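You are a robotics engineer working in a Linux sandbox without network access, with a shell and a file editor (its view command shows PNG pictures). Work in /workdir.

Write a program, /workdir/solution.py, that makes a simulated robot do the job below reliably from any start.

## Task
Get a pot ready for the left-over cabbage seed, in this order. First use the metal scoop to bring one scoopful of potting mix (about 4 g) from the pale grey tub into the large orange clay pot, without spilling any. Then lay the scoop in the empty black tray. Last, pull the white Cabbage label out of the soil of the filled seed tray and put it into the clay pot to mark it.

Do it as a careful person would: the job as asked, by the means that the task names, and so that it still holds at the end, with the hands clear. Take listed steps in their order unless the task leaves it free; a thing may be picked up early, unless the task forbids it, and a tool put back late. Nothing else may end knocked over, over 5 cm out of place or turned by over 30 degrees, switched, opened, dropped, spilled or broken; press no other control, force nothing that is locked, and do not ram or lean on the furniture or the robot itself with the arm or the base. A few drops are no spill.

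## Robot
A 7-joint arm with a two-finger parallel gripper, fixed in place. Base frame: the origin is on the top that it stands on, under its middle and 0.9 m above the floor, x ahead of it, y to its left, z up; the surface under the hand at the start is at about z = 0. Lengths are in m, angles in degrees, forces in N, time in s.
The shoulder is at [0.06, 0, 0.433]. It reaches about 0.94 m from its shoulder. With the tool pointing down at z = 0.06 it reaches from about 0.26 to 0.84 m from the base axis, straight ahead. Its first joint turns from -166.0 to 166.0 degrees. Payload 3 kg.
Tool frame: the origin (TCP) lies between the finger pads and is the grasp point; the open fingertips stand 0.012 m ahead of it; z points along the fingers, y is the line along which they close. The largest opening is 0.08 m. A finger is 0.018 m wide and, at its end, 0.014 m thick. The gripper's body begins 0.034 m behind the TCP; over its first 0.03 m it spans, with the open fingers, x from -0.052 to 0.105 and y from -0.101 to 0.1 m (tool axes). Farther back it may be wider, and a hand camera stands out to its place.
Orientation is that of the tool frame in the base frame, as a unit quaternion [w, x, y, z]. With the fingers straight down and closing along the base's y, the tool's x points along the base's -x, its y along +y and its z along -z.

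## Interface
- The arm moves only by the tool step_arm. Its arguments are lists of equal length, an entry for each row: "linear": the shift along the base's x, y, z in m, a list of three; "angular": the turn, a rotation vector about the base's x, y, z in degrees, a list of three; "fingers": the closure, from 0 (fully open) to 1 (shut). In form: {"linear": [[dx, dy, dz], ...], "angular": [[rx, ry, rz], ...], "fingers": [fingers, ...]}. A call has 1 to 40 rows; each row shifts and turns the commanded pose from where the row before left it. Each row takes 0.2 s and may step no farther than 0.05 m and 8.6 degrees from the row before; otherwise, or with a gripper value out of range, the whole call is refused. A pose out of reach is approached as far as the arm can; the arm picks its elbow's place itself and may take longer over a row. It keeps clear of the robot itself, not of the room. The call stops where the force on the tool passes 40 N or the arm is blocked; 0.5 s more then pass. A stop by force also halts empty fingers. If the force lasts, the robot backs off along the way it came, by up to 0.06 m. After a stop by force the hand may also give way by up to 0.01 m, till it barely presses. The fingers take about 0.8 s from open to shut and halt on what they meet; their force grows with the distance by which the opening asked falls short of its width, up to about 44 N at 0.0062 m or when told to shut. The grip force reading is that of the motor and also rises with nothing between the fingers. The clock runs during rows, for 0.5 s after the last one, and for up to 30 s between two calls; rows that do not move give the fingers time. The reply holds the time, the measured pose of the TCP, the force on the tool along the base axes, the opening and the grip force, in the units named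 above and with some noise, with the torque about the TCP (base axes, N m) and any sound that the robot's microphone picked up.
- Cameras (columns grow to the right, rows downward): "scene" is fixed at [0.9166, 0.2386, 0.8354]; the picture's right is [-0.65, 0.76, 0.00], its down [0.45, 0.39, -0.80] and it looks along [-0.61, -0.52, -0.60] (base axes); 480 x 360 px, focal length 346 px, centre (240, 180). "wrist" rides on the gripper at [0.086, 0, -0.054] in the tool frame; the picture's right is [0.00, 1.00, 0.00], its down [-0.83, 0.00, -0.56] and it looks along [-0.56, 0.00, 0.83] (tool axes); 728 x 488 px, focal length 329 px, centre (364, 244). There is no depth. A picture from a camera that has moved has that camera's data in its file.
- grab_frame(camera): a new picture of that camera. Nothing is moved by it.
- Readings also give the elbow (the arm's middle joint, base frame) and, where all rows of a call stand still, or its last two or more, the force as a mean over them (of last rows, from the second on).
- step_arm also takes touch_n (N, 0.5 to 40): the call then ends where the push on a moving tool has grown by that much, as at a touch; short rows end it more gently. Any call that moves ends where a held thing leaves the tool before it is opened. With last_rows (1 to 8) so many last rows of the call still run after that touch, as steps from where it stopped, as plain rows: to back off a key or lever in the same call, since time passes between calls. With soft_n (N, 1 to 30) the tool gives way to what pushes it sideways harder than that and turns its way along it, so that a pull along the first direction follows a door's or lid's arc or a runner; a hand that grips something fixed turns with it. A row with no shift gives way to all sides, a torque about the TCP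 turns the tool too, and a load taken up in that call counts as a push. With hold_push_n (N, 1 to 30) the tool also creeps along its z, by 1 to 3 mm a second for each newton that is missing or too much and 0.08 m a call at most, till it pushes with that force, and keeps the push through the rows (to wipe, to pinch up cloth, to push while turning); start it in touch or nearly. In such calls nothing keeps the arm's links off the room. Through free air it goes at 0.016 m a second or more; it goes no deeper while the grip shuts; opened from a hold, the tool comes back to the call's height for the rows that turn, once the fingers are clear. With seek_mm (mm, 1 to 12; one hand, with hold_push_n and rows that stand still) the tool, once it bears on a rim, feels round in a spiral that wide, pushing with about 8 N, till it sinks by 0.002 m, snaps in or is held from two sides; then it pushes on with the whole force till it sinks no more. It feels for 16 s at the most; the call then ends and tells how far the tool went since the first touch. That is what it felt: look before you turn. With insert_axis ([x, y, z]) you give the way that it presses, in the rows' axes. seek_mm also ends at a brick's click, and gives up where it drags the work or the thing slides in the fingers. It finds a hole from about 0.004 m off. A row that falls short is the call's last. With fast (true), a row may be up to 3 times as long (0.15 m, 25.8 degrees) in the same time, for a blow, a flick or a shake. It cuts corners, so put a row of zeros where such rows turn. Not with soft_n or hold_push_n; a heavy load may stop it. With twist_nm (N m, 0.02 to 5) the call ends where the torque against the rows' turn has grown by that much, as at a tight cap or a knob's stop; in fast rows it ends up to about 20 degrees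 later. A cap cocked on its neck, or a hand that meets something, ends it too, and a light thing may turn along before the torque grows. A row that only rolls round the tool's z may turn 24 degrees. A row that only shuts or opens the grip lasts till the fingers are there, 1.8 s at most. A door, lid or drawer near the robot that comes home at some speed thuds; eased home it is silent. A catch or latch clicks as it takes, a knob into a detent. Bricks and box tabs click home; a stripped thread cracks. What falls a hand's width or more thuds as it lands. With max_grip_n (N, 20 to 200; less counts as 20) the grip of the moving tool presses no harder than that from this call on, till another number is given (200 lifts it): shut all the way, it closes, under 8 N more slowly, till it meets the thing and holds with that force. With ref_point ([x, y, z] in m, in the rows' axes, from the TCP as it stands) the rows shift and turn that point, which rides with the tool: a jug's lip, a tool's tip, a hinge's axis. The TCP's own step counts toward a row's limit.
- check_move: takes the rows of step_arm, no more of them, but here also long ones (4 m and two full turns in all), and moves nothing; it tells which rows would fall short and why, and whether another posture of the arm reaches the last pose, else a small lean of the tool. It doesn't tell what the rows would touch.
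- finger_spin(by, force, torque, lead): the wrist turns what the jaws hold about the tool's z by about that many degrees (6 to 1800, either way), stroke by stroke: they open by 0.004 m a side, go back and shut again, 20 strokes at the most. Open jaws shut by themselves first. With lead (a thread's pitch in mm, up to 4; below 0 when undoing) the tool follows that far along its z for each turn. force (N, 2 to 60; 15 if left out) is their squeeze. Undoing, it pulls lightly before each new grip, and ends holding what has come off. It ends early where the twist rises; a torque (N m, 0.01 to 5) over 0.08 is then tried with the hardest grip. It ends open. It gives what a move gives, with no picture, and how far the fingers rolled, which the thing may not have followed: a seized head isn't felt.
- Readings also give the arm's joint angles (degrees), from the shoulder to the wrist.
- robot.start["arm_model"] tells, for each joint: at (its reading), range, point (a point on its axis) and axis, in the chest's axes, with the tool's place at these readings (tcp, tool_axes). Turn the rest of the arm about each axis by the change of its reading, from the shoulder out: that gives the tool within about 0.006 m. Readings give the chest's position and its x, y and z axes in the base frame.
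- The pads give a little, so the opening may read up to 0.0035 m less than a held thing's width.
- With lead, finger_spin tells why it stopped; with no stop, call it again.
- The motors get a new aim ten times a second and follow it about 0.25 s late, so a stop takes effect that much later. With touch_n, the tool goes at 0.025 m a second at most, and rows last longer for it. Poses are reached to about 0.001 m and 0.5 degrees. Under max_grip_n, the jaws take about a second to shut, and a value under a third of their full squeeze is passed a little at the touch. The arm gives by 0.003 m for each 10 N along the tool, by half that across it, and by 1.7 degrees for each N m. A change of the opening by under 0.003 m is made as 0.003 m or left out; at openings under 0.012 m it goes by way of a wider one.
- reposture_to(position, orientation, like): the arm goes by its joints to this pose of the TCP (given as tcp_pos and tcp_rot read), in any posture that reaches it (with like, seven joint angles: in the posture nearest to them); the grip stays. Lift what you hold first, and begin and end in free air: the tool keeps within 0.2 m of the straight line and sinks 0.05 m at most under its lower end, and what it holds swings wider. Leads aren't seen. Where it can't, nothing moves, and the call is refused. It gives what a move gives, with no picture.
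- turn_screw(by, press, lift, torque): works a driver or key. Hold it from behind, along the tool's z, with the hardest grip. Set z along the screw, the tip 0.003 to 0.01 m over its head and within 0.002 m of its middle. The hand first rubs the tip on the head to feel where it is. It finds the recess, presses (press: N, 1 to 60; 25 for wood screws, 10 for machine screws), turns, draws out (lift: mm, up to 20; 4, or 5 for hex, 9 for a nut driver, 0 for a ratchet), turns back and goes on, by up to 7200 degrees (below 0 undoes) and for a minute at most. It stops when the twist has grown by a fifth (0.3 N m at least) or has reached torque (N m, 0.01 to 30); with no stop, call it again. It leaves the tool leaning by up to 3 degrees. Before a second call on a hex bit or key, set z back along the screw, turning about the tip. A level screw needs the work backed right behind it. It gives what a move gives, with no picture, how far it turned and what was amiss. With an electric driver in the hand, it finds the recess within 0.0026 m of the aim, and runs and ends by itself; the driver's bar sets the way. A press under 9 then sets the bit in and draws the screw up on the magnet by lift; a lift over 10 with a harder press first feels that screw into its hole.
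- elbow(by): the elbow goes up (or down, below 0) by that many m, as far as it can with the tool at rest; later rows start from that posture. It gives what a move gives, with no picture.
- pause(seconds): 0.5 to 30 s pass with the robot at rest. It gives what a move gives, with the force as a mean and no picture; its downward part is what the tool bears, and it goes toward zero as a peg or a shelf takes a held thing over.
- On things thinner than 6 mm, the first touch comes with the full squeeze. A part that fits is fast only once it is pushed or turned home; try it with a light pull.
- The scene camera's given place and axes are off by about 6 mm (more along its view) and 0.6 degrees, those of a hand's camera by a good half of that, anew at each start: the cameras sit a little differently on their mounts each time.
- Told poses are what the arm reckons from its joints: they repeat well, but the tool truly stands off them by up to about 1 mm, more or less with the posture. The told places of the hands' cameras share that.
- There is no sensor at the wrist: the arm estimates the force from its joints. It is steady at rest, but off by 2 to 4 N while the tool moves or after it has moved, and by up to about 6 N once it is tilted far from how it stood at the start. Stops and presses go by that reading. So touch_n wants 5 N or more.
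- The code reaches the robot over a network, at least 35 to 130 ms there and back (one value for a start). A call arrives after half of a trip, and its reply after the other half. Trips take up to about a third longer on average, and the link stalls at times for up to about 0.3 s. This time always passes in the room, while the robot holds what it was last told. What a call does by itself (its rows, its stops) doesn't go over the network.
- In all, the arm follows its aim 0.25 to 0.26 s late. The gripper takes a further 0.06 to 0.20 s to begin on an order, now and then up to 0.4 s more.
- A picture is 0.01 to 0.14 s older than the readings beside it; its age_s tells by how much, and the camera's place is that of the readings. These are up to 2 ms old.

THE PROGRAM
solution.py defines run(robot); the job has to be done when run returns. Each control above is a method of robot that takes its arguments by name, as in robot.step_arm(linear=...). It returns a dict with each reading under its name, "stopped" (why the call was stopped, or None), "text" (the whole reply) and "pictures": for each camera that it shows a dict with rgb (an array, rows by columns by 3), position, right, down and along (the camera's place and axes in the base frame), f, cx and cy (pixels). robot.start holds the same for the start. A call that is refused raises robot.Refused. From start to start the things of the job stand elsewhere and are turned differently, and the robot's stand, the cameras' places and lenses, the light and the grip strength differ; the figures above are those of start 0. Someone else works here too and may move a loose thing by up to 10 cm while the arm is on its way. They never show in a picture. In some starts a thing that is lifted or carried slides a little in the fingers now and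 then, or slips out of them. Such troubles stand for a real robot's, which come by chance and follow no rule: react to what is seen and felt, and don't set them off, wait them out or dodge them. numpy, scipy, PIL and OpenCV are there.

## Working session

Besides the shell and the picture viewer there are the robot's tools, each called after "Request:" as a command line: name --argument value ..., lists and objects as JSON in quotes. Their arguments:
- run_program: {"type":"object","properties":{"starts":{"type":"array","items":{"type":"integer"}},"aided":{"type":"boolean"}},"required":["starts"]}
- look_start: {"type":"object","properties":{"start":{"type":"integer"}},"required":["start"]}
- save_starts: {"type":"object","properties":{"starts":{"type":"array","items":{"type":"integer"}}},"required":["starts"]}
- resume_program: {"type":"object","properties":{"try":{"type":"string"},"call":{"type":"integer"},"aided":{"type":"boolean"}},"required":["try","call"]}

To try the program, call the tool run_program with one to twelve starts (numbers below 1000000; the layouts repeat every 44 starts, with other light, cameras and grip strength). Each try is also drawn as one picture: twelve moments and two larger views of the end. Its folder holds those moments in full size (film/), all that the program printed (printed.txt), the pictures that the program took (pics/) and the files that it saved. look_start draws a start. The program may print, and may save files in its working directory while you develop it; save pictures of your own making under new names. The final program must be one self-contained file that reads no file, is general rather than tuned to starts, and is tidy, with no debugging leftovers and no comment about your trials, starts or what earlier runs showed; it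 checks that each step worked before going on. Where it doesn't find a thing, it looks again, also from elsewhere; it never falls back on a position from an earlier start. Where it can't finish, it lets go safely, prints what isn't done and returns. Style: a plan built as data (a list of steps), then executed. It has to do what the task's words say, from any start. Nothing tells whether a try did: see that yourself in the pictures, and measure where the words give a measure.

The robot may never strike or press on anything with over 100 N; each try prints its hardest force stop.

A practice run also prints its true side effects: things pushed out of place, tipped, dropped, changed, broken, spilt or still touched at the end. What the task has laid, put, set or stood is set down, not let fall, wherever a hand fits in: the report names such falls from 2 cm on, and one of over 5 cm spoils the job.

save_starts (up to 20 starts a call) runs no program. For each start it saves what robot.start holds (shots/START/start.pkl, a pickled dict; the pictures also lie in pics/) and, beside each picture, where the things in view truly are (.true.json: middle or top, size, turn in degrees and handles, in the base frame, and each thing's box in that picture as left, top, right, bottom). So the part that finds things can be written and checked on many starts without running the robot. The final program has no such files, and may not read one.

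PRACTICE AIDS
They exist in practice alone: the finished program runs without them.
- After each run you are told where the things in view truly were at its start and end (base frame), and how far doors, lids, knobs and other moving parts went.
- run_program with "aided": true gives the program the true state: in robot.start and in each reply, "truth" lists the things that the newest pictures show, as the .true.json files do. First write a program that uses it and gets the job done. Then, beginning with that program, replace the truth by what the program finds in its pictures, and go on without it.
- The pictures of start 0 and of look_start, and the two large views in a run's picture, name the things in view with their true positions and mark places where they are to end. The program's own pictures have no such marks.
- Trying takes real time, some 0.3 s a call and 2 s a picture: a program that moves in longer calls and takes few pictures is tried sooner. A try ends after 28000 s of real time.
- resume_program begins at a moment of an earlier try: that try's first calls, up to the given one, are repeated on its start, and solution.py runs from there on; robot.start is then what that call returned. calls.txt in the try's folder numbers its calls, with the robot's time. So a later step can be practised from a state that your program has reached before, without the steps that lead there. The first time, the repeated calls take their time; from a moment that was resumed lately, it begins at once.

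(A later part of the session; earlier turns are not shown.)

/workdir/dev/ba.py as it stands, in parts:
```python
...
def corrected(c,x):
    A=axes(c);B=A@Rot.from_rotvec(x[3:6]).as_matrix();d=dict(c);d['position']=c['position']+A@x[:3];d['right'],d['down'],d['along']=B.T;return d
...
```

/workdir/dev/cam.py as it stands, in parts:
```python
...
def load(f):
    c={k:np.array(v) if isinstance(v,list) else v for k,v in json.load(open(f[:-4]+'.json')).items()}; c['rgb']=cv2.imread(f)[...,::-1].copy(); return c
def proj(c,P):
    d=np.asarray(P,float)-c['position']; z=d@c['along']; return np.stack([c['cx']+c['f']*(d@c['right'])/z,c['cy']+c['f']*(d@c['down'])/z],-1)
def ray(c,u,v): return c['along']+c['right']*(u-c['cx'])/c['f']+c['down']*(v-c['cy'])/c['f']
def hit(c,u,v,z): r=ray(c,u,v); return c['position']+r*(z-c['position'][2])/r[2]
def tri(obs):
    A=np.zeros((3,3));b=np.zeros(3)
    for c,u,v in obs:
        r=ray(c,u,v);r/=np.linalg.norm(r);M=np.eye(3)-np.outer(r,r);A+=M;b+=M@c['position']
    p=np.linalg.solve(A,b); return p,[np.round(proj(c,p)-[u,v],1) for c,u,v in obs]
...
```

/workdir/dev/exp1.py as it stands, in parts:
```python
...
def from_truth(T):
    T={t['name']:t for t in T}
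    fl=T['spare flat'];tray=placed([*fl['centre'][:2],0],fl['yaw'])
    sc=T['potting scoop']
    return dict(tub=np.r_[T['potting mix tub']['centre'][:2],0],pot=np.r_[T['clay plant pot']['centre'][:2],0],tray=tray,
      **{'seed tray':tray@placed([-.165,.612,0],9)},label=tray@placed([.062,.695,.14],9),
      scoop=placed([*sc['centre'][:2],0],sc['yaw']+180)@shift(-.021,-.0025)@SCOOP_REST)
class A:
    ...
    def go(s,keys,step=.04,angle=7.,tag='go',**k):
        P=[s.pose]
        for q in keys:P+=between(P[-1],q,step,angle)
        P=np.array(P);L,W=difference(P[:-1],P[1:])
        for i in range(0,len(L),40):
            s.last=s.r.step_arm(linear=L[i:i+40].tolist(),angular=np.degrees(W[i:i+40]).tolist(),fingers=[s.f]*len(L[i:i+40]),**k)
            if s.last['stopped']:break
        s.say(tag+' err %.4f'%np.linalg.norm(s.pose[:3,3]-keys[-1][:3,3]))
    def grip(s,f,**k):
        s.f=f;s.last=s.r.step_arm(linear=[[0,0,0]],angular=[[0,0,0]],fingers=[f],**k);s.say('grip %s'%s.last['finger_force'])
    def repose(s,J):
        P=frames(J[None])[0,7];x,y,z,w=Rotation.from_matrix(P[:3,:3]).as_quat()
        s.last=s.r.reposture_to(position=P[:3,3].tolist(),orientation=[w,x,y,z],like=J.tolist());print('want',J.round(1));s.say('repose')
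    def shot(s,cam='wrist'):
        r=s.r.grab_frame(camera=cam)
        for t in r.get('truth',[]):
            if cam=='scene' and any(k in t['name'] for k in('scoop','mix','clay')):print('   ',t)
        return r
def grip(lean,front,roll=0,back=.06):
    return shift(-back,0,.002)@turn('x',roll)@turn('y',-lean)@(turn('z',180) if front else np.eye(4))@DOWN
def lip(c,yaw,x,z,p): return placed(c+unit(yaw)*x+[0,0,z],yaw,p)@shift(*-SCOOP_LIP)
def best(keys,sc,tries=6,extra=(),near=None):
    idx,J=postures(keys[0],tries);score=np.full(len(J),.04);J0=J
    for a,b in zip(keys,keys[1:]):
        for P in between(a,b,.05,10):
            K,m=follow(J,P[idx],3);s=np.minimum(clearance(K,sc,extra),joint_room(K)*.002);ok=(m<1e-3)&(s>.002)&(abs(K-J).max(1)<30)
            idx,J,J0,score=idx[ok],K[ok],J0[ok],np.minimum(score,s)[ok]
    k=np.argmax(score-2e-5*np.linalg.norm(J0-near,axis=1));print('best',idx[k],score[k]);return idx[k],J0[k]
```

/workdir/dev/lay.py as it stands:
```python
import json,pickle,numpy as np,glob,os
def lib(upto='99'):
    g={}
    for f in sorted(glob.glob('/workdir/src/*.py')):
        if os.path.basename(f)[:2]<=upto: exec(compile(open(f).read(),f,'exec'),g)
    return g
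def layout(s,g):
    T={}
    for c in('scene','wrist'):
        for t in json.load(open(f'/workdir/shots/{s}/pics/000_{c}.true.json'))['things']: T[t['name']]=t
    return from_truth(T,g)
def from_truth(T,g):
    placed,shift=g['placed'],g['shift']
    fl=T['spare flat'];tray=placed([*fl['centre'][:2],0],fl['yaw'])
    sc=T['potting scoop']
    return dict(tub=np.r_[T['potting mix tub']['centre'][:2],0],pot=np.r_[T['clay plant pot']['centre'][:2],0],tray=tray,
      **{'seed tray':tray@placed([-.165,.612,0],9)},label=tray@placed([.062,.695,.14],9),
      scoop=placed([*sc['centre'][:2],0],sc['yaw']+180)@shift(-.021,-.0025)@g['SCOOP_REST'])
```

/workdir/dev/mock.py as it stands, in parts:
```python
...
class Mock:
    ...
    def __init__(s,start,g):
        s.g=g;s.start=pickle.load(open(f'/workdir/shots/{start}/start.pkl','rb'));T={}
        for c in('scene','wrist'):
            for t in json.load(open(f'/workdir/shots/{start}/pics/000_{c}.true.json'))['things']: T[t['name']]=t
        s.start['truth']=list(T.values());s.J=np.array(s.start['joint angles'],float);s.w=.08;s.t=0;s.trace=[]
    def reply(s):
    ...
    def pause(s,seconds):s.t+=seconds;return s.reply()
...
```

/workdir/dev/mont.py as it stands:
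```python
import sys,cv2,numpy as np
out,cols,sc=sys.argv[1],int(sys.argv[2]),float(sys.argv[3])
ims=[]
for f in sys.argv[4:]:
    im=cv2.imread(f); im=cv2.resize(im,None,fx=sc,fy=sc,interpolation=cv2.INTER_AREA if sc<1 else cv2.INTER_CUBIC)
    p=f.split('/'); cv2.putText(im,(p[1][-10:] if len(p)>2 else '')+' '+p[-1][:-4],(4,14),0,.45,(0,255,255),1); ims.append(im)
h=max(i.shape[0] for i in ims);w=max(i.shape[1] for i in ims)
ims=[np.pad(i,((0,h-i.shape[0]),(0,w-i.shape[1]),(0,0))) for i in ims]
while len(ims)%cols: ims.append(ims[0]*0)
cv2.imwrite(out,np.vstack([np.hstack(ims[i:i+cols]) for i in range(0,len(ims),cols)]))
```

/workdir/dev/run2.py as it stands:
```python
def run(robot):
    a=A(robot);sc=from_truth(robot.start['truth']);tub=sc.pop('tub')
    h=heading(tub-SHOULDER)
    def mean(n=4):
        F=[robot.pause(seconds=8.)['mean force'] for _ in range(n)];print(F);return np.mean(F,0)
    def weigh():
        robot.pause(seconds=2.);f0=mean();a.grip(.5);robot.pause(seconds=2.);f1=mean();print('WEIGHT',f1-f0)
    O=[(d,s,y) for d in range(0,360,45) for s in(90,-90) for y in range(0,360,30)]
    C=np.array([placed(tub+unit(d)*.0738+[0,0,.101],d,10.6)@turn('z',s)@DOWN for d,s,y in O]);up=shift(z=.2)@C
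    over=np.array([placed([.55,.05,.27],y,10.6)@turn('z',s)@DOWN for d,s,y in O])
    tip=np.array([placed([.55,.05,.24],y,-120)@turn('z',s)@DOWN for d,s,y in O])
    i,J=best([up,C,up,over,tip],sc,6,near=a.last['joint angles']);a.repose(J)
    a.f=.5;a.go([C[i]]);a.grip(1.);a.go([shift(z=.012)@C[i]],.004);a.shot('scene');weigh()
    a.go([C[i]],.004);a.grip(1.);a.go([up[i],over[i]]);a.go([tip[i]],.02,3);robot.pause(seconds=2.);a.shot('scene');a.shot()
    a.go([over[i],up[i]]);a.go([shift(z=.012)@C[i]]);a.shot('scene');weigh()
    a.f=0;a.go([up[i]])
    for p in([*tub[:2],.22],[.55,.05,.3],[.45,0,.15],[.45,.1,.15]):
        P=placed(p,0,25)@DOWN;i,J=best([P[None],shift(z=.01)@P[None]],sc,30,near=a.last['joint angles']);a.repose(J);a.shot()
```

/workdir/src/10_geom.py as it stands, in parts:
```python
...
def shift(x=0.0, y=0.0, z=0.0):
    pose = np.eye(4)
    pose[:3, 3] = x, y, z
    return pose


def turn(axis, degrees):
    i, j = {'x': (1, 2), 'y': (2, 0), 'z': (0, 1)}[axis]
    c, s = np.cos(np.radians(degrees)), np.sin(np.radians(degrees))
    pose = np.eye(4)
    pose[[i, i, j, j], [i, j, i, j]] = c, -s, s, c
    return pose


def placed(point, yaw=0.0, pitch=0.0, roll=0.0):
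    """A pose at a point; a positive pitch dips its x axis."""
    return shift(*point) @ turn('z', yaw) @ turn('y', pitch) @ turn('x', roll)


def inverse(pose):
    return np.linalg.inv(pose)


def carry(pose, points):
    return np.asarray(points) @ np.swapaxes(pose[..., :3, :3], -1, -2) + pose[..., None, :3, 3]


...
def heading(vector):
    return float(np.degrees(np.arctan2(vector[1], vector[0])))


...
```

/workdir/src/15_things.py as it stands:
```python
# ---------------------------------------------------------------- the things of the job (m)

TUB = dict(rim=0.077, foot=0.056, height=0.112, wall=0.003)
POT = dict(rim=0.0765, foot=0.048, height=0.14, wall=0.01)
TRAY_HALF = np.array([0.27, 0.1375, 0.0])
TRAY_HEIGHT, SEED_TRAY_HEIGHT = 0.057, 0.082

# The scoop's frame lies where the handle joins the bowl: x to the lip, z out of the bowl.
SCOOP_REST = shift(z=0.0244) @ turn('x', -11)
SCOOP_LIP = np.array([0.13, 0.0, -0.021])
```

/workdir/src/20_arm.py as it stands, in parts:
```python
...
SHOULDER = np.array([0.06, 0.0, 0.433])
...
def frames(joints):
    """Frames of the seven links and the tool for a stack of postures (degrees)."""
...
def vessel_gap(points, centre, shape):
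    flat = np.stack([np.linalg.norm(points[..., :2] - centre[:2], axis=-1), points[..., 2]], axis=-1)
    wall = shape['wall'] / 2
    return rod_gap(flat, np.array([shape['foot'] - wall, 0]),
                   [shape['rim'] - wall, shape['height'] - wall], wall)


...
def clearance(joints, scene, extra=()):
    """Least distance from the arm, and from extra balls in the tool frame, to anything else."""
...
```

Request:
run_program --starts '[8]' --aided true

```text
start 8: the program ran to its end; ended at 193 s after 47 calls; force stops 0; side effects: spilled 255 ml or g; spilled 255 ml, and the words allow no drop; something was spilt; picture: runs/008_start8/film.png
truly, at the start (base frame, m): potting scoop middle [0.237, 0.031, 0.021], turned 130.0 degrees; potting mix tub middle [0.394, -0.267, 0.056], turned 9.0 degrees; clay plant pot middle [0.382, -0.676, 0.07], turned -171.0 degrees; spare flat middle [0.09, -0.45, 0.029], turned -90.0 degrees; cabbage cell insert middle [0.702, -0.285, 0.043], turned -81.0 degrees
truly, at the end (base frame, m): potting scoop middle [0.237, 0.031, 0.021], turned 130.0 degrees; potting mix tub middle [0.397, -0.268, 0.056], turned 6.0 degrees; clay plant pot middle [0.382, -0.676, 0.07], turned -171.0 degrees; spare flat middle [0.09, -0.45, 0.029], turned -90.0 degrees
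.3, 1.3, -3.8] w 0.0032  
go err 0.0006 t 98.9 [0.5498, 0.0495, 0.2403] [50.6, 51.1, -17.1, 122.3, -84.0, 108.1, 79.6] F [-1.0, 2.5, -1.6] w 0.0029  
    {'name': 'potting scoop', 'centre': [0.237, 0.031, 0.021], 'size': [0.219, 0.075, 0.041], 'yaw': 130.0, 'tilt': 0, 'foot_top_z': [0.0, 0.041], 'handles': [[0.194, 0.08, 0.025]]}
    {'name': 'potting mix tub', 'centre': [0.592, -0.018, 0.212], 'size': [0.156, 0.152, 0.112], 'yaw': -8.0, 'tilt': 128, 'foot_top_z': [0.092, 0.331]}
    {'name': 'clay plant pot', 'centre': [0.382, -0.676, 0.07], 'size': [0.155, 0.151, 0.14], 'yaw': -171.0, 'tilt': 0, 'foot_top_z': [0.0, 0.14]}
go err 0.0007 t 109.0 [0.3421, -0.3186, 0.3007] [-19.2, -9.2, -32.5, 149.2, 8.4, 40.4, -13.0] F [-1.3, 1.4, 0.8] w 0.0029  
go err 0.0006 t 110.6 [0.3424, -0.3191, 0.1132] [-25.9, 25.9, -18.0, 142.6, 58.7, 21.9, -53.4] F [-0.9, 1.0, 0.4] w 0.0029  
    {'name': 'potting scoop', 'centre': [0.237, 0.031, 0.021], 'size': [0.219, 0.075, 0.041], 'yaw': 130.0, 'tilt': 0, 'foot_top_z': [0.0, 0.041], 'handles': [[0.194, 0.08, 0.025]]}
    {'name': 'potting mix tub', 'centre': [0.396, -0.269, 0.071], 'size': [0.156, 0.152, 0.112], 'yaw': 6.0, 'tilt': 2, 'foot_top_z': [0.011, 0.131]}
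    {'name': 'clay plant pot', 'centre': [0.382, -0.676, 0.07], 'size': [0.155, 0.151, 0.14], 'yaw': -171.0, 'tilt': 0, 'foot_top_z': [0.0, 0.14]}
[[-1.48, 0.21, 0.4], [-1.51, 0.17, 0.42], [-1.52, 0.16, 0.43], [-1.53, 0.16, 0.44]]
grip 0.2 t 148.8 [0.3423, -0.3188, 0.1134] [-25.8, 25.8, -18.0, 142.6, 58.5, 21.9, -53.3] F [-1.5, 0.2, 1.1] w 0.0397  
[[-1.53, 0.17, 1.08], [-1.52, 0.2, 1.08], [-1.51, 0.18, 1.07], [-1.5, 0.18, 1.06]]
WEIGHT [-0.005   0.0075  0.65  ]
go err 0.0009 t 187.4 [0.3409, -0.3193, 0.3011] [-17.5, -9.5, -34.4, 149.2, 7.7, 40.4, -12.6] F [-1.7, 0.7, 0.4] w 0.0798  
best 0 0.04
want [ -8.   13.3 -25.7 136.4 -10.1  52.9 -26.6]
repose t 188.8 [0.3948, -0.2664, 0.2197] [-8.7, 13.2, -24.9, 136.4, -10.2, 53.0, -26.6] F [-1.5, -0.1, 0.6] w 0.0798  
best 0 0.04
want [  6.3  14.4  -1.3 117.3   2.5  73.2   3.7]
repose t 190.4 [0.5503, 0.0513, 0.3003] [6.5, 14.3, -1.2, 117.4, 2.0, 73.1, 4.3] F [-1.6, -1.0, -1.1] w 0.0798  
best 0 0.04
want [  2.4  19.4  -2.3 139.5   1.1  46.   -0.8]
repose t 192.0 [0.4503, 0.0004, 0.1499] [3.4, 19.5, -3.1, 139.5, 1.5, 46.1, -1.0] F [0.2, 0.9, -0.7] w 0.0798  
best 0 0.04
want [  9.1  20.6   3.4 137.5   5.6  46.5   7.8]
repose t 193.1 [0.4505, 0.1006, 0.15] [9.9, 20.7, 2.8, 137.3, 5.5, 46.7, 8.0] F [0.7, 0.4, -0.2] w 0.0798
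```

```bash
cd /workdir; grep -B3 WEIGHT runs/008_start8/printed.txt | cut -c1-200;  P=runs/008_start8/pics; python3 dev/mont.py pics/m.png 2 1 $(ls $P/*wrist.png | sed -n 3,6p)
```

```text
[[-1.46, 0.29, -1.73], [-1.47, 0.29, -1.73], [-1.45, 0.29, -1.72], [-1.45, 0.29, -1.71]]
grip 0.1 t 44.9 [0.3423, -0.32, 0.1132] [-25.6, 26.0, -18.4, 142.4, 57.6, 22.5, -52.7] F [-1.7, 1.6, 0.0] w 0.0401  
[[-1.79, 1.61, 0.07], [-1.79, 1.59, 0.07], [-1.77, 1.58, 0.05], [-1.81, 1.56, 0.03]]
WEIGHT [-0.3325  1.295   1.7775]
--
[[-1.48, 0.21, 0.4], [-1.51, 0.17, 0.42], [-1.52, 0.16, 0.43], [-1.53, 0.16, 0.44]]
grip 0.2 t 148.8 [0.3423, -0.3188, 0.1134] [-25.8, 25.8, -18.0, 142.6, 58.5, 21.9, -53.3] F [-1.5, 0.2, 1.1] w 0.0397  
[[-1.53, 0.17, 1.08], [-1.52, 0.2, 1.08], [-1.51, 0.18, 1.07], [-1.5, 0.18, 1.06]]
WEIGHT [-0.005   0.0075  0.65  ]
```

View /workdir/pics/m.png

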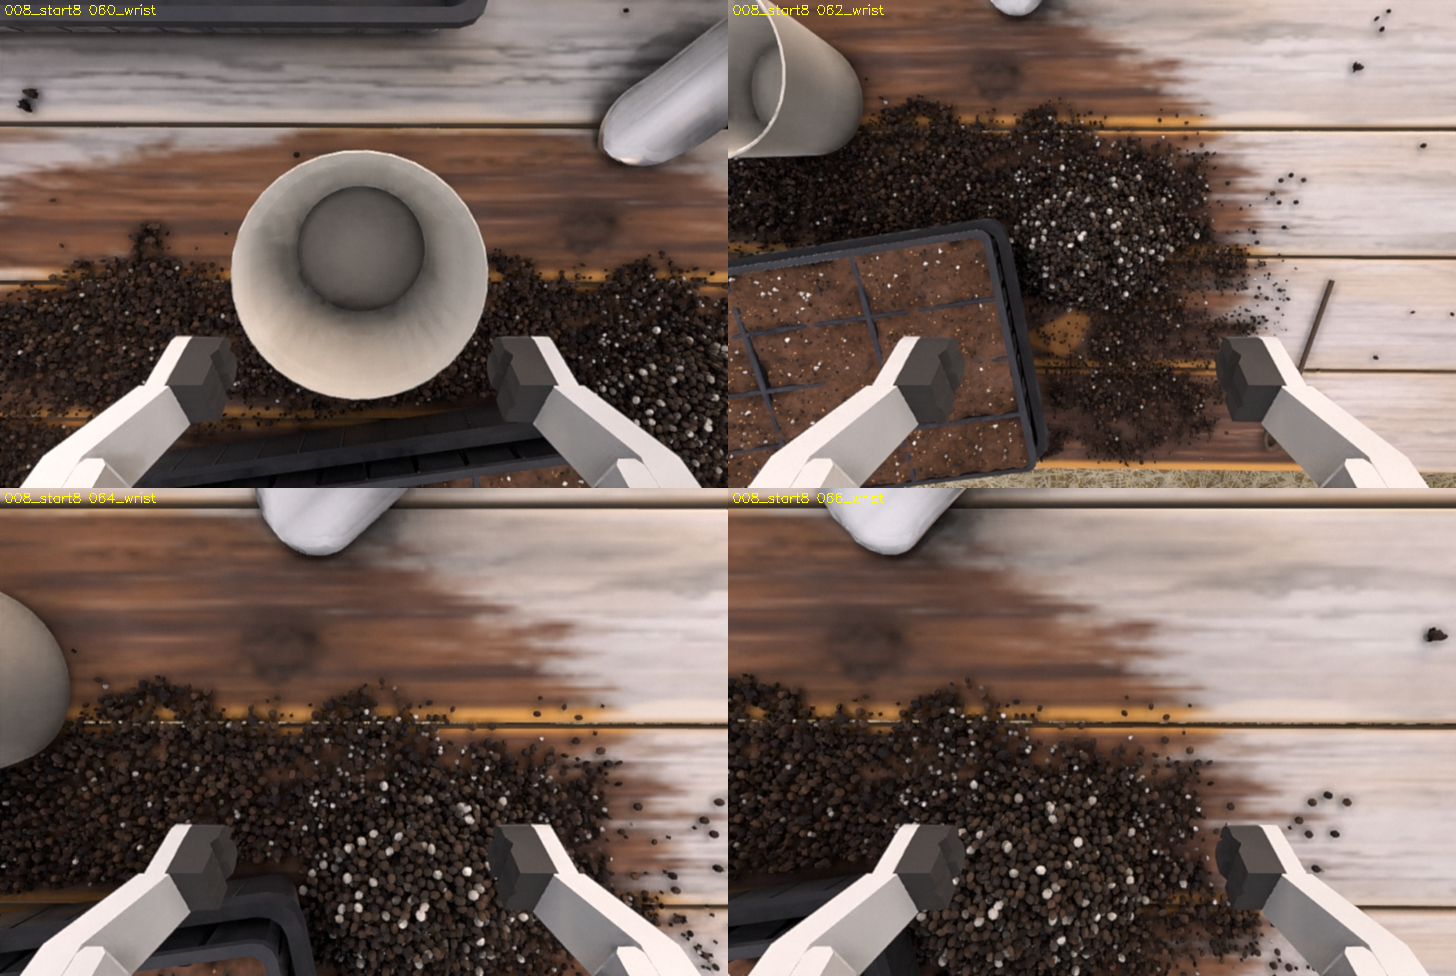

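```bash
cd /workdir; python3 - <<'E'
s=open('dev/run2.py').read()
a=s.index("    a.f=.5;a.go([C[i]])")
s=s[:a]+'''    a.f=.5;a.go([C[i]]);a.grip(1.);a.go([shift(z=.04)@C[i]],.008);a.shot('scene');weigh()
'''
s=s.replace("n=4","n=2").replace("seconds=8.","seconds=3.")
open('dev/run3.py','w').write(s)
E
cat src/10_geom.py src/15_things.py src/20_arm.py dev/exp1.py dev/run3.py > solution.py
cat > dev/fitrim.py <<'E'
from ba import *
from lay import lib
from scipy.interpolate import CubicSpline
g=lib('20');placed,carry=g['placed'],g['carry']
x=np.load('x0.npy');c={k:corrected(load('../runs/004_start0/pics/%03d_wrist.png'%k),x) for k in(3,6,8,10)}
O={(3,1):[(397,280),(360,289),(320,298),(295,302),(275,301),(260,296),(247,284),(238,270),(234,259)],
(3,-1):[(380,194),(340,201),(300,209),(260,216),(243,222),(233,232),(228,247)],
(6,1):[(391,287),(340,289),(290,289),(270,286),(250,279),(232,267),(217,252),(207,238),(203,227)],
(6,-1):[(398,219),(340,218),(280,217),(250,215)],
(8,1):[(420,208),(422,280),(421,320),(418,345),(410,362),(395,373),(375,381),(356,382)],
(8,-1):[(296,213),(296,270),(298,320),(301,355),(307,375),(320,383),(340,386)],
(10,1):[(422,221),(419,270),(415,305),(408,320),(395,329),(375,334),(356,332)],
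(10,-1):[(294,237),(298,280),(304,320),(310,333),(322,339),(340,336)]}
U=np.array([0,.03,.06,.08,.095,.108,.119,.127,.13]);W0=np.array([.035,.036,.037,.036,.034,.029,.021,.01,0]);H0=np.array([.009,.009,.009,.007,.002,-.005,-.011,-.015,-.017])
def pose(p): return placed([.328,.006,0],282+p[2])@placed([-.021,-.0025+p[0],.0244+p[1]],0,0,-11+p[3])
def curve(p,s):
    W=W0+np.r_[p[4:12],0];H=H0+p[12:21];return carry(pose(p),CubicSpline(np.arange(9),np.c_[U,s*W,H])(np.linspace(0,8,400)))
def res(p):
    r=[]
    for (k,s),pts in O.items():
        uv=proj(c[k],curve(p,s));r+=[np.linalg.norm(uv-np.add(q,.5),axis=1).min() for q in pts]
    return np.r_[r,p[:2]/.002,p[2:4]/2,np.diff(p[4:12],2)/.002,np.diff(p[12:21],2)/.002,p[4:]/.01]
r=least_squares(res,np.zeros(21),x_scale=np.r_[.001,.001,1,1,[.001]*17],diff_step=None);p=r.x
print(p[:4].round(4),np.abs(r.fun[:57]).mean());print((W0+np.r_[p[4:12],0]).round(4));print((H0+p[12:21]).round(4))
S=pose(p);Si=np.linalg.inv(S)
for k,rows in((8,((208,342,370),(190,342,369),(170,342,369),(150,340,372),(130,337,374),(110,335,375),(80,334,376),(55,335,375),(42,341,370))),):
    for v,a,b in rows:
        A,B=hit(c[k],a+.5,v+.5,.0265),hit(c[k],b+.5,v+.5,.0265);print(carry(Si,[(A+B)/2])[0].round(4),(np.linalg.norm(A-B)/2).round(4))
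print(carry(Si,[tri([(c[3],503.5,213.5),(c[6],530.5,251.5),(c[8],356.5,34.5)])[0]]))
for nm,o in(('neck',[(c[3],400.5,230.5),(c[6],405.5,242),(c[8],356,195)]),('thick',[(c[3],480,215),(c[6],505,248),(c[8],355.5,75)])):print(nm,carry(Si,[tri(o)[0]]),tri(o)[1])
# back plate lower arc in view 10
for q in((300,222),(320,206),(356,197),(395,201),(412,211)):
    r=ray(c[10],q[0]+.5,q[1]+.5);o=carry(Si,[c[10]['position']])[0];d=Si[:3,:3]@r;print((o+d*(-.001-o[0])/d[0]).round(4))
E
cd dev; python3 fitrim.py
```

```text
[ 0.0011  0.0004 -0.2111  0.1691] 0.6701220557545828
[0.0353 0.0368 0.0377 0.0375 0.0365 0.0337 0.0267 0.0169 0.    ]
[ 0.0083  0.0089  0.0096  0.0081  0.0046 -0.0006 -0.007  -0.0121 -0.0175]
[-0.0002 -0.0013  0.0015] 0.0081
[-0.0105 -0.0014  0.0015] 0.0077
[-0.0216 -0.0013  0.0015] 0.0076
[-0.0324 -0.0009  0.0016] 0.0089
[-0.0429 -0.0011  0.0015] 0.0101
[-0.0531 -0.0013  0.0015] 0.0108
[-0.0679 -0.0011  0.0015] 0.0111
[-0.0797 -0.001   0.0016] 0.0104
[-0.0857 -0.0007  0.0016] 0.0074
[[-0.08891578 -0.00054122  0.00353568]]
neck [[-0.00857195 -0.00102392 -0.00381246]] [array([-2.3,  0.8]), array([1. , 0.4]), array([-0.7, -2.1])]
thick [[-0.07156795 -0.00180615  0.00159657]] [array([-0.3,  0.6]), array([-1.4,  0.1]), array([-1.4, -2.3])]
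[-0.001  -0.0317 -0.0013]
[-0.001  -0.0195 -0.0155]
[-0.001   0.003  -0.0215]
[-0.001   0.0252 -0.0127]
[-0.001   0.032  -0.0004]
```

Request:
run_program --starts '[8]' --aided true

```text
start 8: the program ran to its end; ended at 28 s after 12 calls; force stops 0; side effects: none; picture: runs/009_start8/film.png
truly, at the start (base frame, m): potting scoop middle [0.237, 0.031, 0.021], turned 130.0 degrees; potting mix tub middle [0.394, -0.267, 0.056], turned 9.0 degrees; clay plant pot middle [0.382, -0.676, 0.07], turned -171.0 degrees; spare flat middle [0.09, -0.45, 0.029], turned -90.0 degrees; cabbage cell insert middle [0.702, -0.285, 0.043], turned -81.0 degrees
truly, at the end (base frame, m): potting scoop middle [0.237, 0.031, 0.021], turned 130.0 degrees; potting mix tub middle [0.396, -0.27, 0.056], turned 7.0 degrees; clay plant pot middle [0.382, -0.676, 0.07], turned -171.0 degrees; spare flat middle [0.09, -0.45, 0.029], turned -90.0 degrees; cabbage cell insert middle [0.702, -0.285, 0.043], turned -81.0 degrees; cabbage seed tray middle [0.702, -0.285, 0.029], turned -81.0 degrees
best 130 0.04
want [-19.1  -9.3 -32.7 149.3   8.6  40.1 -13. ]
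repose t 2.6 [0.3415, -0.3195, 0.3011] [-19.7, -9.2, -32.1, 149.2, 8.9, 40.2, -13.4] F [-0.2, -0.2, -2.0] w 0.08  
go err 0.0010 t 4.5 [0.3418, -0.3183, 0.1005] [-27.1, 28.1, -16.2, 141.5, 60.9, 20.8, -55.3] F [-1.3, 0.3, 1.1] w 0.0401  
grip 23.9 t 5.7 [0.3422, -0.3179, 0.1009] [-26.8, 28.1, -16.3, 141.7, 60.7, 20.5, -54.9] F [-1.5, 2.0, 0.6] w 0.0029  
go err 0.0008 t 7.6 [0.3414, -0.3197, 0.1414] [-23.4, 20.7, -21.7, 145.1, 51.4, 23.7, -47.7] F [-1.3, 1.5, -2.6] w 0.003  
    {'name': 'potting scoop', 'centre': [0.237, 0.031, 0.021], 'size': [0.219, 0.075, 0.041], 'yaw': 130.0, 'tilt': 0, 'foot_top_z': [0.0, 0.041], 'handles': [[0.194, 0.08, 0.025]]}
    {'name': 'potting mix tub', 'centre': [0.396, -0.27, 0.099], 'size': [0.156, 0.152, 0.112], 'yaw': 7.0, 'tilt': 2, 'foot_top_z': [0.039, 0.158]}
    {'name': 'clay plant pot', 'centre': [0.382, -0.676, 0.07], 'size': [0.155, 0.151, 0.14], 'yaw': -171.0, 'tilt': 0, 'foot_top_z': [0.0, 0.14]}
[[-1.23, 1.61, -2.78], [-1.23, 1.63, -2.77]]
grip 0.0 t 18.6 [0.3414, -0.3198, 0.1414] [-23.4, 20.7, -21.6, 145.0, 51.4, 23.7, -47.7] F [-0.2, 1.0, 0.2] w 0.0401  
[[-0.18, 1.0, 0.18], [-0.16, 1.01, 0.19]]
WEIGHT [ 1.06  -0.615  2.96 ]
```

```bash
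cd /workdir; python3 - <<'E'
s=open('dev/run3.py').read()
a=s.index("    a.f=.5;a.go([C[i]])")
s=s[:a]+'''    a.f=.8;a.go([C[i]])
    for f in(.8,1.,.8,1.):
        a.grip(f)
        for z in(.07,.04):
            a.go([shift(z=z)@C[i]],.01);print('LOAD',f,z,robot.pause(seconds=1.5)['mean force'])
        a.go([C[i]],.01)
'''
open('dev/run3.py','w').write(s)
E
cat > src/15_things.py <<'E'
# ---------------------------------------------------------------- the things of the job (m)

TUB = dict(rim=0.077, foot=0.055, height=0.112, wall=0.003)
POT = dict(rim=0.0765, foot=0.048, height=0.14, wall=0.01)
TRAY_HALF = np.array([0.27, 0.1375, 0.0])
TRAY_HEIGHT, SEED_TRAY_HEIGHT = 0.057, 0.082

# The scoop's frame lies where the handle joins the bowl: x to the lip, z out of the bowl.
SCOOP_REST = shift(z=0.0246) @ turn('x', -11)
SCOOP_LIP = np.array([0.13, 0.0, -0.0175])
BOWL = np.array([  # x, half width, height of the rim, height of the keel
    (0.0, 0.0353, 0.0083, -0.023), (0.03, 0.0368, 0.0089, -0.0235), (0.06, 0.0377, 0.0096, -0.0235),
    (0.08, 0.0375, 0.0081, -0.0235), (0.095, 0.0365, 0.0046, -0.0235), (0.108, 0.0337, -0.0006, -0.023),
    (0.119, 0.0267, -0.007, -0.0215), (0.127, 0.0169, -0.0121, -0.019), (0.13, 0.004, -0.017, -0.0175)])
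HANDLE = np.array([  # x, height of the axis, radius
    (-0.003, -0.002, 0.0079), (-0.0216, -0.001, 0.0076), (-0.0324, -0.0005, 0.0089), (-0.043, 0.0, 0.0101),
    (-0.053, 0.0005, 0.0108), (-0.068, 0.0015, 0.0111), (-0.078, 0.002, 0.0106)])


def bowl_point(x, across):
    """Points of the bowl's skin; across runs from -1 at the right rim to 1 at the left."""
    width, rim, keel = (np.interp(x, BOWL[:, 0], BOWL[:, i]) for i in (1, 2, 3))
    sweep = 2 * np.arctan2(rim - keel, width)
    radius = width / np.sin(sweep)
    return np.stack(np.broadcast_arrays(x, radius * np.sin(sweep * across),
                                        keel + radius * (1 - np.cos(sweep * across))), axis=-1)


SCOOP_BALLS = np.array([(*bowl_point(x, across), 0.0) for x in (0, 0.03, 0.06, 0.09, 0.115, 0.128)
                        for across in (-1, -0.5, 0, 0.5, 1)] + [(x, 0, z, r) for x, z, r in HANDLE])


E
cat src/10_geom.py src/15_things.py src/20_arm.py dev/exp1.py dev/run3.py > solution.py
cat > dev/region.py <<'E'
from lay import *
globals().update(lib('20'))
B=np.array([(*bowl_point(x,a),0) for x in np.r_[np.arange(0,.12,.005),.122,.126,.13] for a in np.linspace(-1,1,13)]+[(x,0,np.interp(-x,-HANDLE[:,0],HANDLE[:,1]),np.interp(-x,-HANDLE[:,0],HANDLE[:,2])) for x in np.arange(-.078,0,.003)])
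def gap(x,z,p):
    P=carry(placed([x,0,z],0,p)@shift(*-SCOOP_LIP),B[:,:3]);r=np.hypot(P[:,0],P[:,1])
    g=vessel_gap(P,np.zeros(3),TUB)-B[:,3];out=(P[:,2]<.11)&(r>.0535+P[:,2]*.2)
    return min(g.min(),P[:,2].min()-.004) if not out.any() else -1
if __name__=='__main__':
  Z=(.01,.02,.03,.04,.05,.06,.07,.08,.1)
  print('pitch',Z)
  for p in(85,75,65,55,50,45,40,35,30,25,20,15,10,5,0):
    o=[]
    for z in Z:
        X=np.arange(-.06,.075,.001);G=np.array([gap(x,z,p) for x in X]);ok=X[G>.002]
        o.append('%3d..%2d'%(ok.min()*1e3,ok.max()*1e3) if len(ok) else '       ')
    print('%3d'%p,' | '.join(o))
E
cd dev; python3 region.py
```

```text
pitch (0.01, 0.02, 0.03, 0.04, 0.05, 0.06, 0.07, 0.08, 0.1)
 85 -47..27 | -49..30 | -51..32 | -53..35 | -55..37 | -57..39 | -60..42 | -60..45 | -60..59
 75 -37..35 | -40..37 | -43..40 | -45..42 | -48..44 | -51..47 | -53..49 | -56..51 | -60..61
 65 -17..40 | -22..43 | -27..45 | -31..48 | -35..50 | -40..52 | -45..54 | -50..57 | -60..63
 55   6..45 |   0..47 |  -6..50 | -14..52 | -20..54 | -28..57 | -34..59 | -41..61 | -56..65
 50  17..47 |  13..49 |   4..52 |  -2..54 | -11..56 | -20..58 | -28..60 | -37..62 | -54..66
 45  27..48 |  25..50 |  17..52 |   8..55 |   0..57 | -10..59 | -21..61 | -31..63 | -51..67
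 40  36..49 |  34..51 |  32..53 |  23..55 |  12..57 |   0..59 | -11..61 | -24..63 | -48..68
 35         |  45..52 |  40..54 |  38..56 |  26..58 |  13..60 |   0..62 | -14..64 | -43..68
 30         |         |  54..54 |  46..56 |  44..59 |  30..61 |  13..63 |  -3..65 | -38..69
 25         |         |         |         |  51..59 |  49..61 |  34..63 |  12..65 | -29..69
 20         |         |         |         |         |  55..61 |  53..63 |  33..65 | -18..69
 15         |         |         |         |         |         |  59..63 |  56..65 |   1..69
 10         |         |         |         |         |         |         |         |  36..69
  5         |         |         |         |         |         |         |         |  60..69
  0         |         |         |         |         |         |         |         |        
```

Request:
run_program --starts '[8]' --aided true

```text
start 8: the program ran to its end; ended at 44 s after 26 calls; force stops 0; side effects: mix tub is still touched; picture: runs/010_start8/film.png
truly, at the start (base frame, m): potting scoop middle [0.237, 0.031, 0.021], turned 130.0 degrees; potting mix tub middle [0.394, -0.267, 0.056], turned 9.0 degrees; clay plant pot middle [0.382, -0.676, 0.07], turned -171.0 degrees; spare flat middle [0.09, -0.45, 0.029], turned -90.0 degrees; cabbage cell insert middle [0.702, -0.285, 0.043], turned -81.0 degrees
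truly, at the end (base frame, m): potting scoop middle [0.237, 0.031, 0.021], turned 130.0 degrees; potting mix tub middle [0.395, -0.27, 0.058], turned 6.0 degrees; clay plant pot middle [0.382, -0.676, 0.07], turned -171.0 degrees; spare flat middle [0.09, -0.45, 0.029], turned -90.0 degrees; cabbage cell insert middle [0.702, -0.285, 0.043], turned -81.0 degrees; cabbage seed tray middle [0.702, -0.285, 0.029], turned -81.0 degrees
 -32.7 149.3   8.6  40.1 -13. ]
repose t 2.7 [0.3415, -0.3195, 0.3011] [-19.7, -9.2, -32.1, 149.2, 8.9, 40.2, -13.4] F [-0.7, 0.8, -0.2] w 0.08  
go err 0.0010 t 4.5 [0.342, -0.3182, 0.1011] [-26.9, 28.0, -16.4, 141.6, 60.3, 20.8, -54.7] F [-1.1, 0.1, 1.3] w 0.0158  
grip 0.0 t 5.3 [0.3419, -0.3182, 0.1015] [-26.8, 28.0, -16.4, 141.7, 60.2, 20.8, -54.6] F [-1.1, 0.4, 1.2] w 0.0158  
go err 0.0006 t 7.3 [0.3421, -0.3194, 0.1705] [-20.4, 15.2, -25.8, 147.2, 43.9, 25.5, -41.2] F [-1.4, 1.2, -0.2] w 0.0158  
LOAD 0.8 0.07 [-1.4, 1.19, -0.09]
go err 0.0005 t 10.5 [0.342, -0.3189, 0.1407] [-23.4, 20.8, -21.5, 145.0, 51.4, 23.6, -47.8] F [-1.7, 2.1, 2.8] w 0.0158  
LOAD 0.8 0.04 [-1.74, 2.13, 2.9]
go err 0.0006 t 14.1 [0.342, -0.3197, 0.1008] [-27.3, 28.1, -16.2, 141.5, 59.7, 20.8, -54.4] F [-0.2, 0.9, 0.7] w 0.0158  
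grip 24.2 t 15.2 [0.342, -0.3195, 0.1008] [-27.0, 28.1, -16.3, 141.5, 59.5, 20.5, -54.2] F [0.0, 0.5, -0.4] w 0.003  
go err 0.0004 t 17.4 [0.3419, -0.3188, 0.1709] [-20.6, 15.0, -25.7, 147.2, 42.7, 25.7, -40.2] F [-1.0, 0.9, -2.1] w 0.0029  
LOAD 1.0 0.07 [-0.98, 0.84, -2.01]
go err 0.0010 t 20.7 [0.3418, -0.3195, 0.1419] [-23.6, 20.6, -21.4, 145.1, 50.8, 23.6, -46.9] F [-1.5, 0.8, -2.6] w 0.003  
LOAD 1.0 0.04 [-1.38, 0.76, -3.0]
go err 0.0005 t 24.4 [0.3417, -0.3196, 0.1007] [-26.0, 28.3, -17.5, 141.3, 61.1, 21.7, -55.6] F [-1.5, 0.5, -1.1] w 0.003  
grip 0.1 t 25.4 [0.342, -0.3193, 0.1008] [-26.0, 28.3, -17.4, 141.3, 61.2, 21.6, -55.6] F [-1.3, -0.6, 0.5] w 0.016  
go err 0.0003 t 27.5 [0.3418, -0.3189, 0.171] [-19.0, 15.3, -27.1, 147.2, 44.0, 25.8, -41.1] F [-0.1, 0.8, -0.6] w 0.016  
LOAD 0.8 0.07 [-0.32, 0.89, -0.65]
go err 0.0005 t 31.0 [0.3413, -0.3193, 0.1411] [-22.2, 20.9, -22.7, 144.9, 51.6, 24.0, -47.9] F [-0.7, -0.5, 0.5] w 0.016  
LOAD 0.8 0.04 [-0.7, -0.55, 0.49]
go err 0.0012 t 34.7 [0.343, -0.3192, 0.1013] [-26.5, 28.2, -16.9, 141.3, 60.8, 21.2, -55.4] F [-1.2, 1.6, 1.0] w 0.016  
grip 24.0 t 35.7 [0.3427, -0.3195, 0.1014] [-26.2, 28.2, -17.0, 141.4, 60.7, 20.9, -55.1] F [-0.7, 1.2, 1.5] w 0.003  
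go err 0.0009 t 37.7 [0.342, -0.319, 0.1701] [-19.9, 15.4, -26.2, 147.1, 44.4, 25.8, -41.9] F [-1.6, 1.0, -2.7] w 0.003  
LOAD 1.0 0.07 [-1.44, 0.91, -2.64]
go err 0.0006 t 40.9 [0.3417, -0.3197, 0.1407] [-22.3, 21.0, -22.5, 144.9, 51.0, 23.8, -46.7] F [-0.8, 0.0, -2.9] w 0.0032  
LOAD 1.0 0.04 [-0.74, -0.09, -2.89]
go err 0.0007 t 44.4 [0.3418, -0.3191, 0.1017] [-27.0, 27.9, -16.5, 141.6, 60.9, 21.0, -55.5] F [-1.4, 0.3, -4.4] w 0.003
```

```bash
cd /workdir; cat > dev/run4.py <<'E'
def dig(z): return [(0,.16,62),(0,.06,62),(0.004,z,60),(.04,z+.002,43),(.046,.04,34),(.05,.06,27),(.05,.08,19),(.052,.1,9),(.04,.125,-5),(.03,.16,-15)]
def run(robot):
    a=A(robot);sc=from_truth(robot.start['truth']);g=grip(57,1,back=.05)
    T=(sc['scoop']@shift(y=.001)@g)[None]
    i,J=best([shift(z=.15)@T,T],sc,60,near=a.last['joint angles']);a.repose(J)
    a.f=.4;a.go([T[0]@shift(z=-.04),T[0]],.02);a.grip(1.);a.shot()
    a.go([shift(z=.15)@T[0]]);a.shot()
    h=heading(sc['pot']-SHOULDER);Y=[h+y1 for y1 in range(-90,91,15)]
    K=lambda k,y:lip(sc['tub'],y,*k)@g
    keys=[np.array([K(k,y) for y in Y]) for k in [(0,.22,30)]+dig(.02)+[(.03,.2,-35),(.03,.16,-15),(.0,.14,30),(0,.09,85)]]
    i,J=best(keys,sc,8,near=a.last['joint angles']);y=Y[i];print(y);a.repose(J)
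    for z in(.02,.03,.012):
        D=[K(k,y) for k in dig(z)];a.go(D[:2]);a.go(D[2:4],.006,2);a.shot();a.go(D[4:],.008,2.5);a.shot()
        a.go([K((.03,.2,-35),y)],.02,3);a.shot()
        if z==.012:break
        a.go([K((.03,.16,-15),y),K((0.01,.135,20),y),K((0,.1,50),y)],.02,5);a.shot()
        for p in(65,80):a.go([K((0,.09,p),y)],.02,5);a.shot()
    a.shot('scene')
E
cat src/10_geom.py src/15_things.py src/20_arm.py dev/exp1.py dev/run4.py > solution.py; python3 dev/mock.py 27 | cut -c1-150 | grep -v "^go"
```

```text
best 0 0.010374273224299044
want [-57.6   7.4  16.8 168.   65.7  57.6  -6.7]
repose t 3 [0.2931, -0.0354, 0.1764] [-57.6, 7.4, 16.8, 168.0, 65.7, 57.6, -6.7] F [0, 0, 0] w 0.08  
grip 0 t 6.0 [0.2932, -0.0355, 0.0263] [-58.0, 46.1, 15.0, 150.1, 72.5, 41.9, -26.1] F [0, 0, 0] w 0.0215  
best 4 0.03146207608484599
-91.81344735066838
want [ -86.2  -33.8   60.3  162.6   11.9   23.6 -126. ]
repose t 10.3 [0.3746, -0.2539, 0.3269] [-86.2, -33.8, 60.3, 162.6, 11.9, 23.6, -126.0] F [0, 0, 0] w 0.0215  
cpu 0.3451728820800781
```

Request:
run_program --starts '[27]' --aided true

```text
start 27: the program crashed; ended at 8 s after 7 calls; force stops 0; side effects: scoop is still touched; picture: runs/011_start27/film.png
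truly, at the start (base frame, m): potting scoop middle [0.308, 0.034, 0.021], turned -103.0 degrees; potting mix tub middle [0.37, -0.4, 0.056], turned -90.0 degrees; clay plant pot middle [0.381, -0.599, 0.07], turned 25.0 degrees; spare flat middle [0.09, -0.45, 0.029], turned -90.0 degrees; cabbage label middle [0.785, -0.512, 0.09], turned -81.0 degrees
truly, at the end (base frame, m): potting scoop middle [0.309, 0.035, 0.17], turned -103.0 degrees; potting mix tub middle [0.37, -0.4, 0.056], turned -90.0 degrees; clay plant pot middle [0.381, -0.599, 0.07], turned 25.0 degrees; spare flat middle [0.09, -0.45, 0.029], turned -90.0 degrees; cabbage label middle [0.785, -0.512, 0.09], turned -81.0 degrees
best 0 0.010374273224299044
want [-57.6   7.4  16.8 168.   65.7  57.6  -6.7]
repose t 2.3 [0.293, -0.0353, 0.1762] [-55.5, 7.3, 14.9, 168.0, 66.0, 57.7, -6.6] F [-2.5, 0.4, 2.2] w 0.0799  
go err 0.0007 t 4.7 [0.2936, -0.0359, 0.0266] [-55.1, 45.6, 12.8, 149.8, 73.4, 44.0, -26.5] F [-2.7, 1.9, 3.6] w 0.0481  
grip 23.2 t 5.8 [0.2936, -0.0359, 0.0266] [-55.1, 45.6, 12.8, 149.9, 73.4, 44.0, -26.5] F [-2.5, 1.9, 3.7] w 0.0215  
go err 0.0003 t 7.3 [0.2933, -0.0353, 0.1761] [-56.5, 7.3, 15.9, 168.0, 65.9, 57.5, -6.6] F [-2.8, 0.6, 1.3] w 0.0215  
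best 4 0.03146207608484599
-91.81344735066838
Traceback (most recent call last):
  File "solution.py", line 292, in run
    i,J=best(keys,sc,8,near=a.last['joint angles']);y=Y[i];print(y);a.repose(J)
                                                                    ~~~~~~~~^^^
  File "solution.py", line 266, in repose
    s.last=s.r.reposture_to(position=P[:3,3].tolist(),orientation=[w,x,y,z],like=J.tolist());print('want',J.round(1));s.say('repose')
           ~~~~~~~~~~~~~~~~^^^^^^^^^^^^^^^^^^^^^^^^^^^^^^^^^^^^^^^^^^^^^^^^^^^^^^^^^^^^^^^^^
Refused: it found no way there; nothing moved
```

```bash
cd /workdir/dev; python3 - <<'E'
from lay import *
globals().update(lib('20'));exec(open('exp1.py').read())
sc=layout(27,globals());g=grip(57,1,back=.05)
B=np.c_[carry(inverse(g),SCOOP_BALLS[:,:3]),SCOOP_BALLS[:,3]]
for a,b in (([-56.5,7.3,15.9,168,65.9,57.5,-6.6],[-86.2,-33.8,60.3,162.6,11.9,23.6,-126]),([78.8,38.9,-119.5,171.0,69.1,97.6,1.0],[40.2,30.7,-108.8,135.6,33.9,60.,76.9])):
    J=np.linspace(a,b,9);print(clearance(J,sc,B).round(3),clearance(J,sc).round(3));print(frames(J)[:,7,:3,3].round(3).T)
E
```

```text
[0.057 0.071 0.072 0.066 0.047 0.039 0.047 0.057 0.064] [0.057 0.071 0.072 0.066 0.059 0.055 0.055 0.058 0.064]
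[[ 0.294  0.298  0.304  0.312  0.321  0.331  0.344  0.358  0.374]
 [-0.036 -0.062 -0.093 -0.126 -0.16  -0.191 -0.218 -0.239 -0.254]
 [ 0.176  0.183  0.193  0.207  0.226  0.249  0.275  0.302  0.327]]
[0.051 0.069 0.071 0.074 0.072 0.067 0.062 0.058 0.056] [0.051 0.069 0.071 0.074 0.072 0.067 0.062 0.058 0.056]
[[ 0.292  0.296  0.298  0.298  0.295  0.291  0.284  0.274  0.263]
 [-0.045 -0.086 -0.13  -0.176 -0.225 -0.275 -0.325 -0.376 -0.425]
 [ 0.276  0.276  0.279  0.286  0.296  0.31   0.329  0.351  0.379]]
```

```bash
cd /workdir; cat > dev/run5.py <<'E'
def run(robot):
    a=A(robot);J0=np.array([-56.5,7.3,15.9,168,65.9,57.5,-6.6]);J1=np.array([-86.2,-33.8,60.3,162.6,11.9,23.6,-126]);a.f=1.
    def t(J,tag):
        try:a.repose(J);print(tag,'OK');return True
        except robot.Refused as e:print(tag,'refused',e)
    for part in(1,.9,.75,.6,.5,.4,.25,.1):
        if t(J0+(J1-J0)*part,part):break
    if t(J1,'rest'):t(J0,'back')
    else:
        a.go(list(frames(np.linspace(a.last['joint angles'],J1,12))[1:,7]));t(J1,'after rows')
E
cat src/10_geom.py src/15_things.py src/20_arm.py dev/exp1.py dev/run5.py > solution.py; cat runs/011_start27/calls.txt
```

```text
1 2.3 s reposture_to
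2 4.7 s step_arm
3 5.8 s step_arm
4 5.9 s grab_frame
5 7.3 s step_arm
6 7.3 s grab_frame
```

Request:
resume_program --try "runs/011_start27" --call 5 --aided true

```text
start 27: the program ran to its end; ended at 14 s after 4 calls; force stops 0; side effects: scoop is still touched; picture: runs/012_start27/film.png
truly, at the start (base frame, m): potting scoop middle [0.308, 0.034, 0.021], turned -103.0 degrees; potting mix tub middle [0.37, -0.4, 0.056], turned -90.0 degrees; clay plant pot middle [0.381, -0.599, 0.07], turned 25.0 degrees; spare flat middle [0.09, -0.45, 0.029], turned -90.0 degrees; cabbage label middle [0.785, -0.512, 0.09], turned -81.0 degrees
truly, at the end (base frame, m): potting scoop middle [0.374, -0.314, 0.284], turned 88.0 degrees; potting mix tub middle [0.37, -0.4, 0.056], turned -90.0 degrees; clay plant pot middle [0.381, -0.599, 0.07], turned 25.0 degrees; spare flat middle [0.09, -0.45, 0.029], turned -90.0 degrees; cabbage label middle [0.785, -0.512, 0.09], turned -81.0 degrees; cabbage cell insert middle [0.702, -0.285, 0.043], turned -81.0 degrees
1 refused it found no way there; nothing moved
want [ -83.2  -29.7   55.9  163.1   17.3   27.  -114.1]
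repose t 12.4 [0.3615, -0.2427, 0.3066] [-80.6, -27.9, 52.3, 163.3, 11.6, 26.4, -109.8] F [-0.7, 0.0, -2.2] w 0.0215  
0.9 OK
want [ -86.2  -33.8   60.3  162.6   11.9   23.6 -126. ]
repose t 13.4 [0.3745, -0.2539, 0.3267] [-84.4, -32.1, 57.4, 162.5, 6.3, 23.7, -121.9] F [-0.5, 1.2, -3.3] w 0.0215  
rest OK
back refused it found no way there; nothing moved
```

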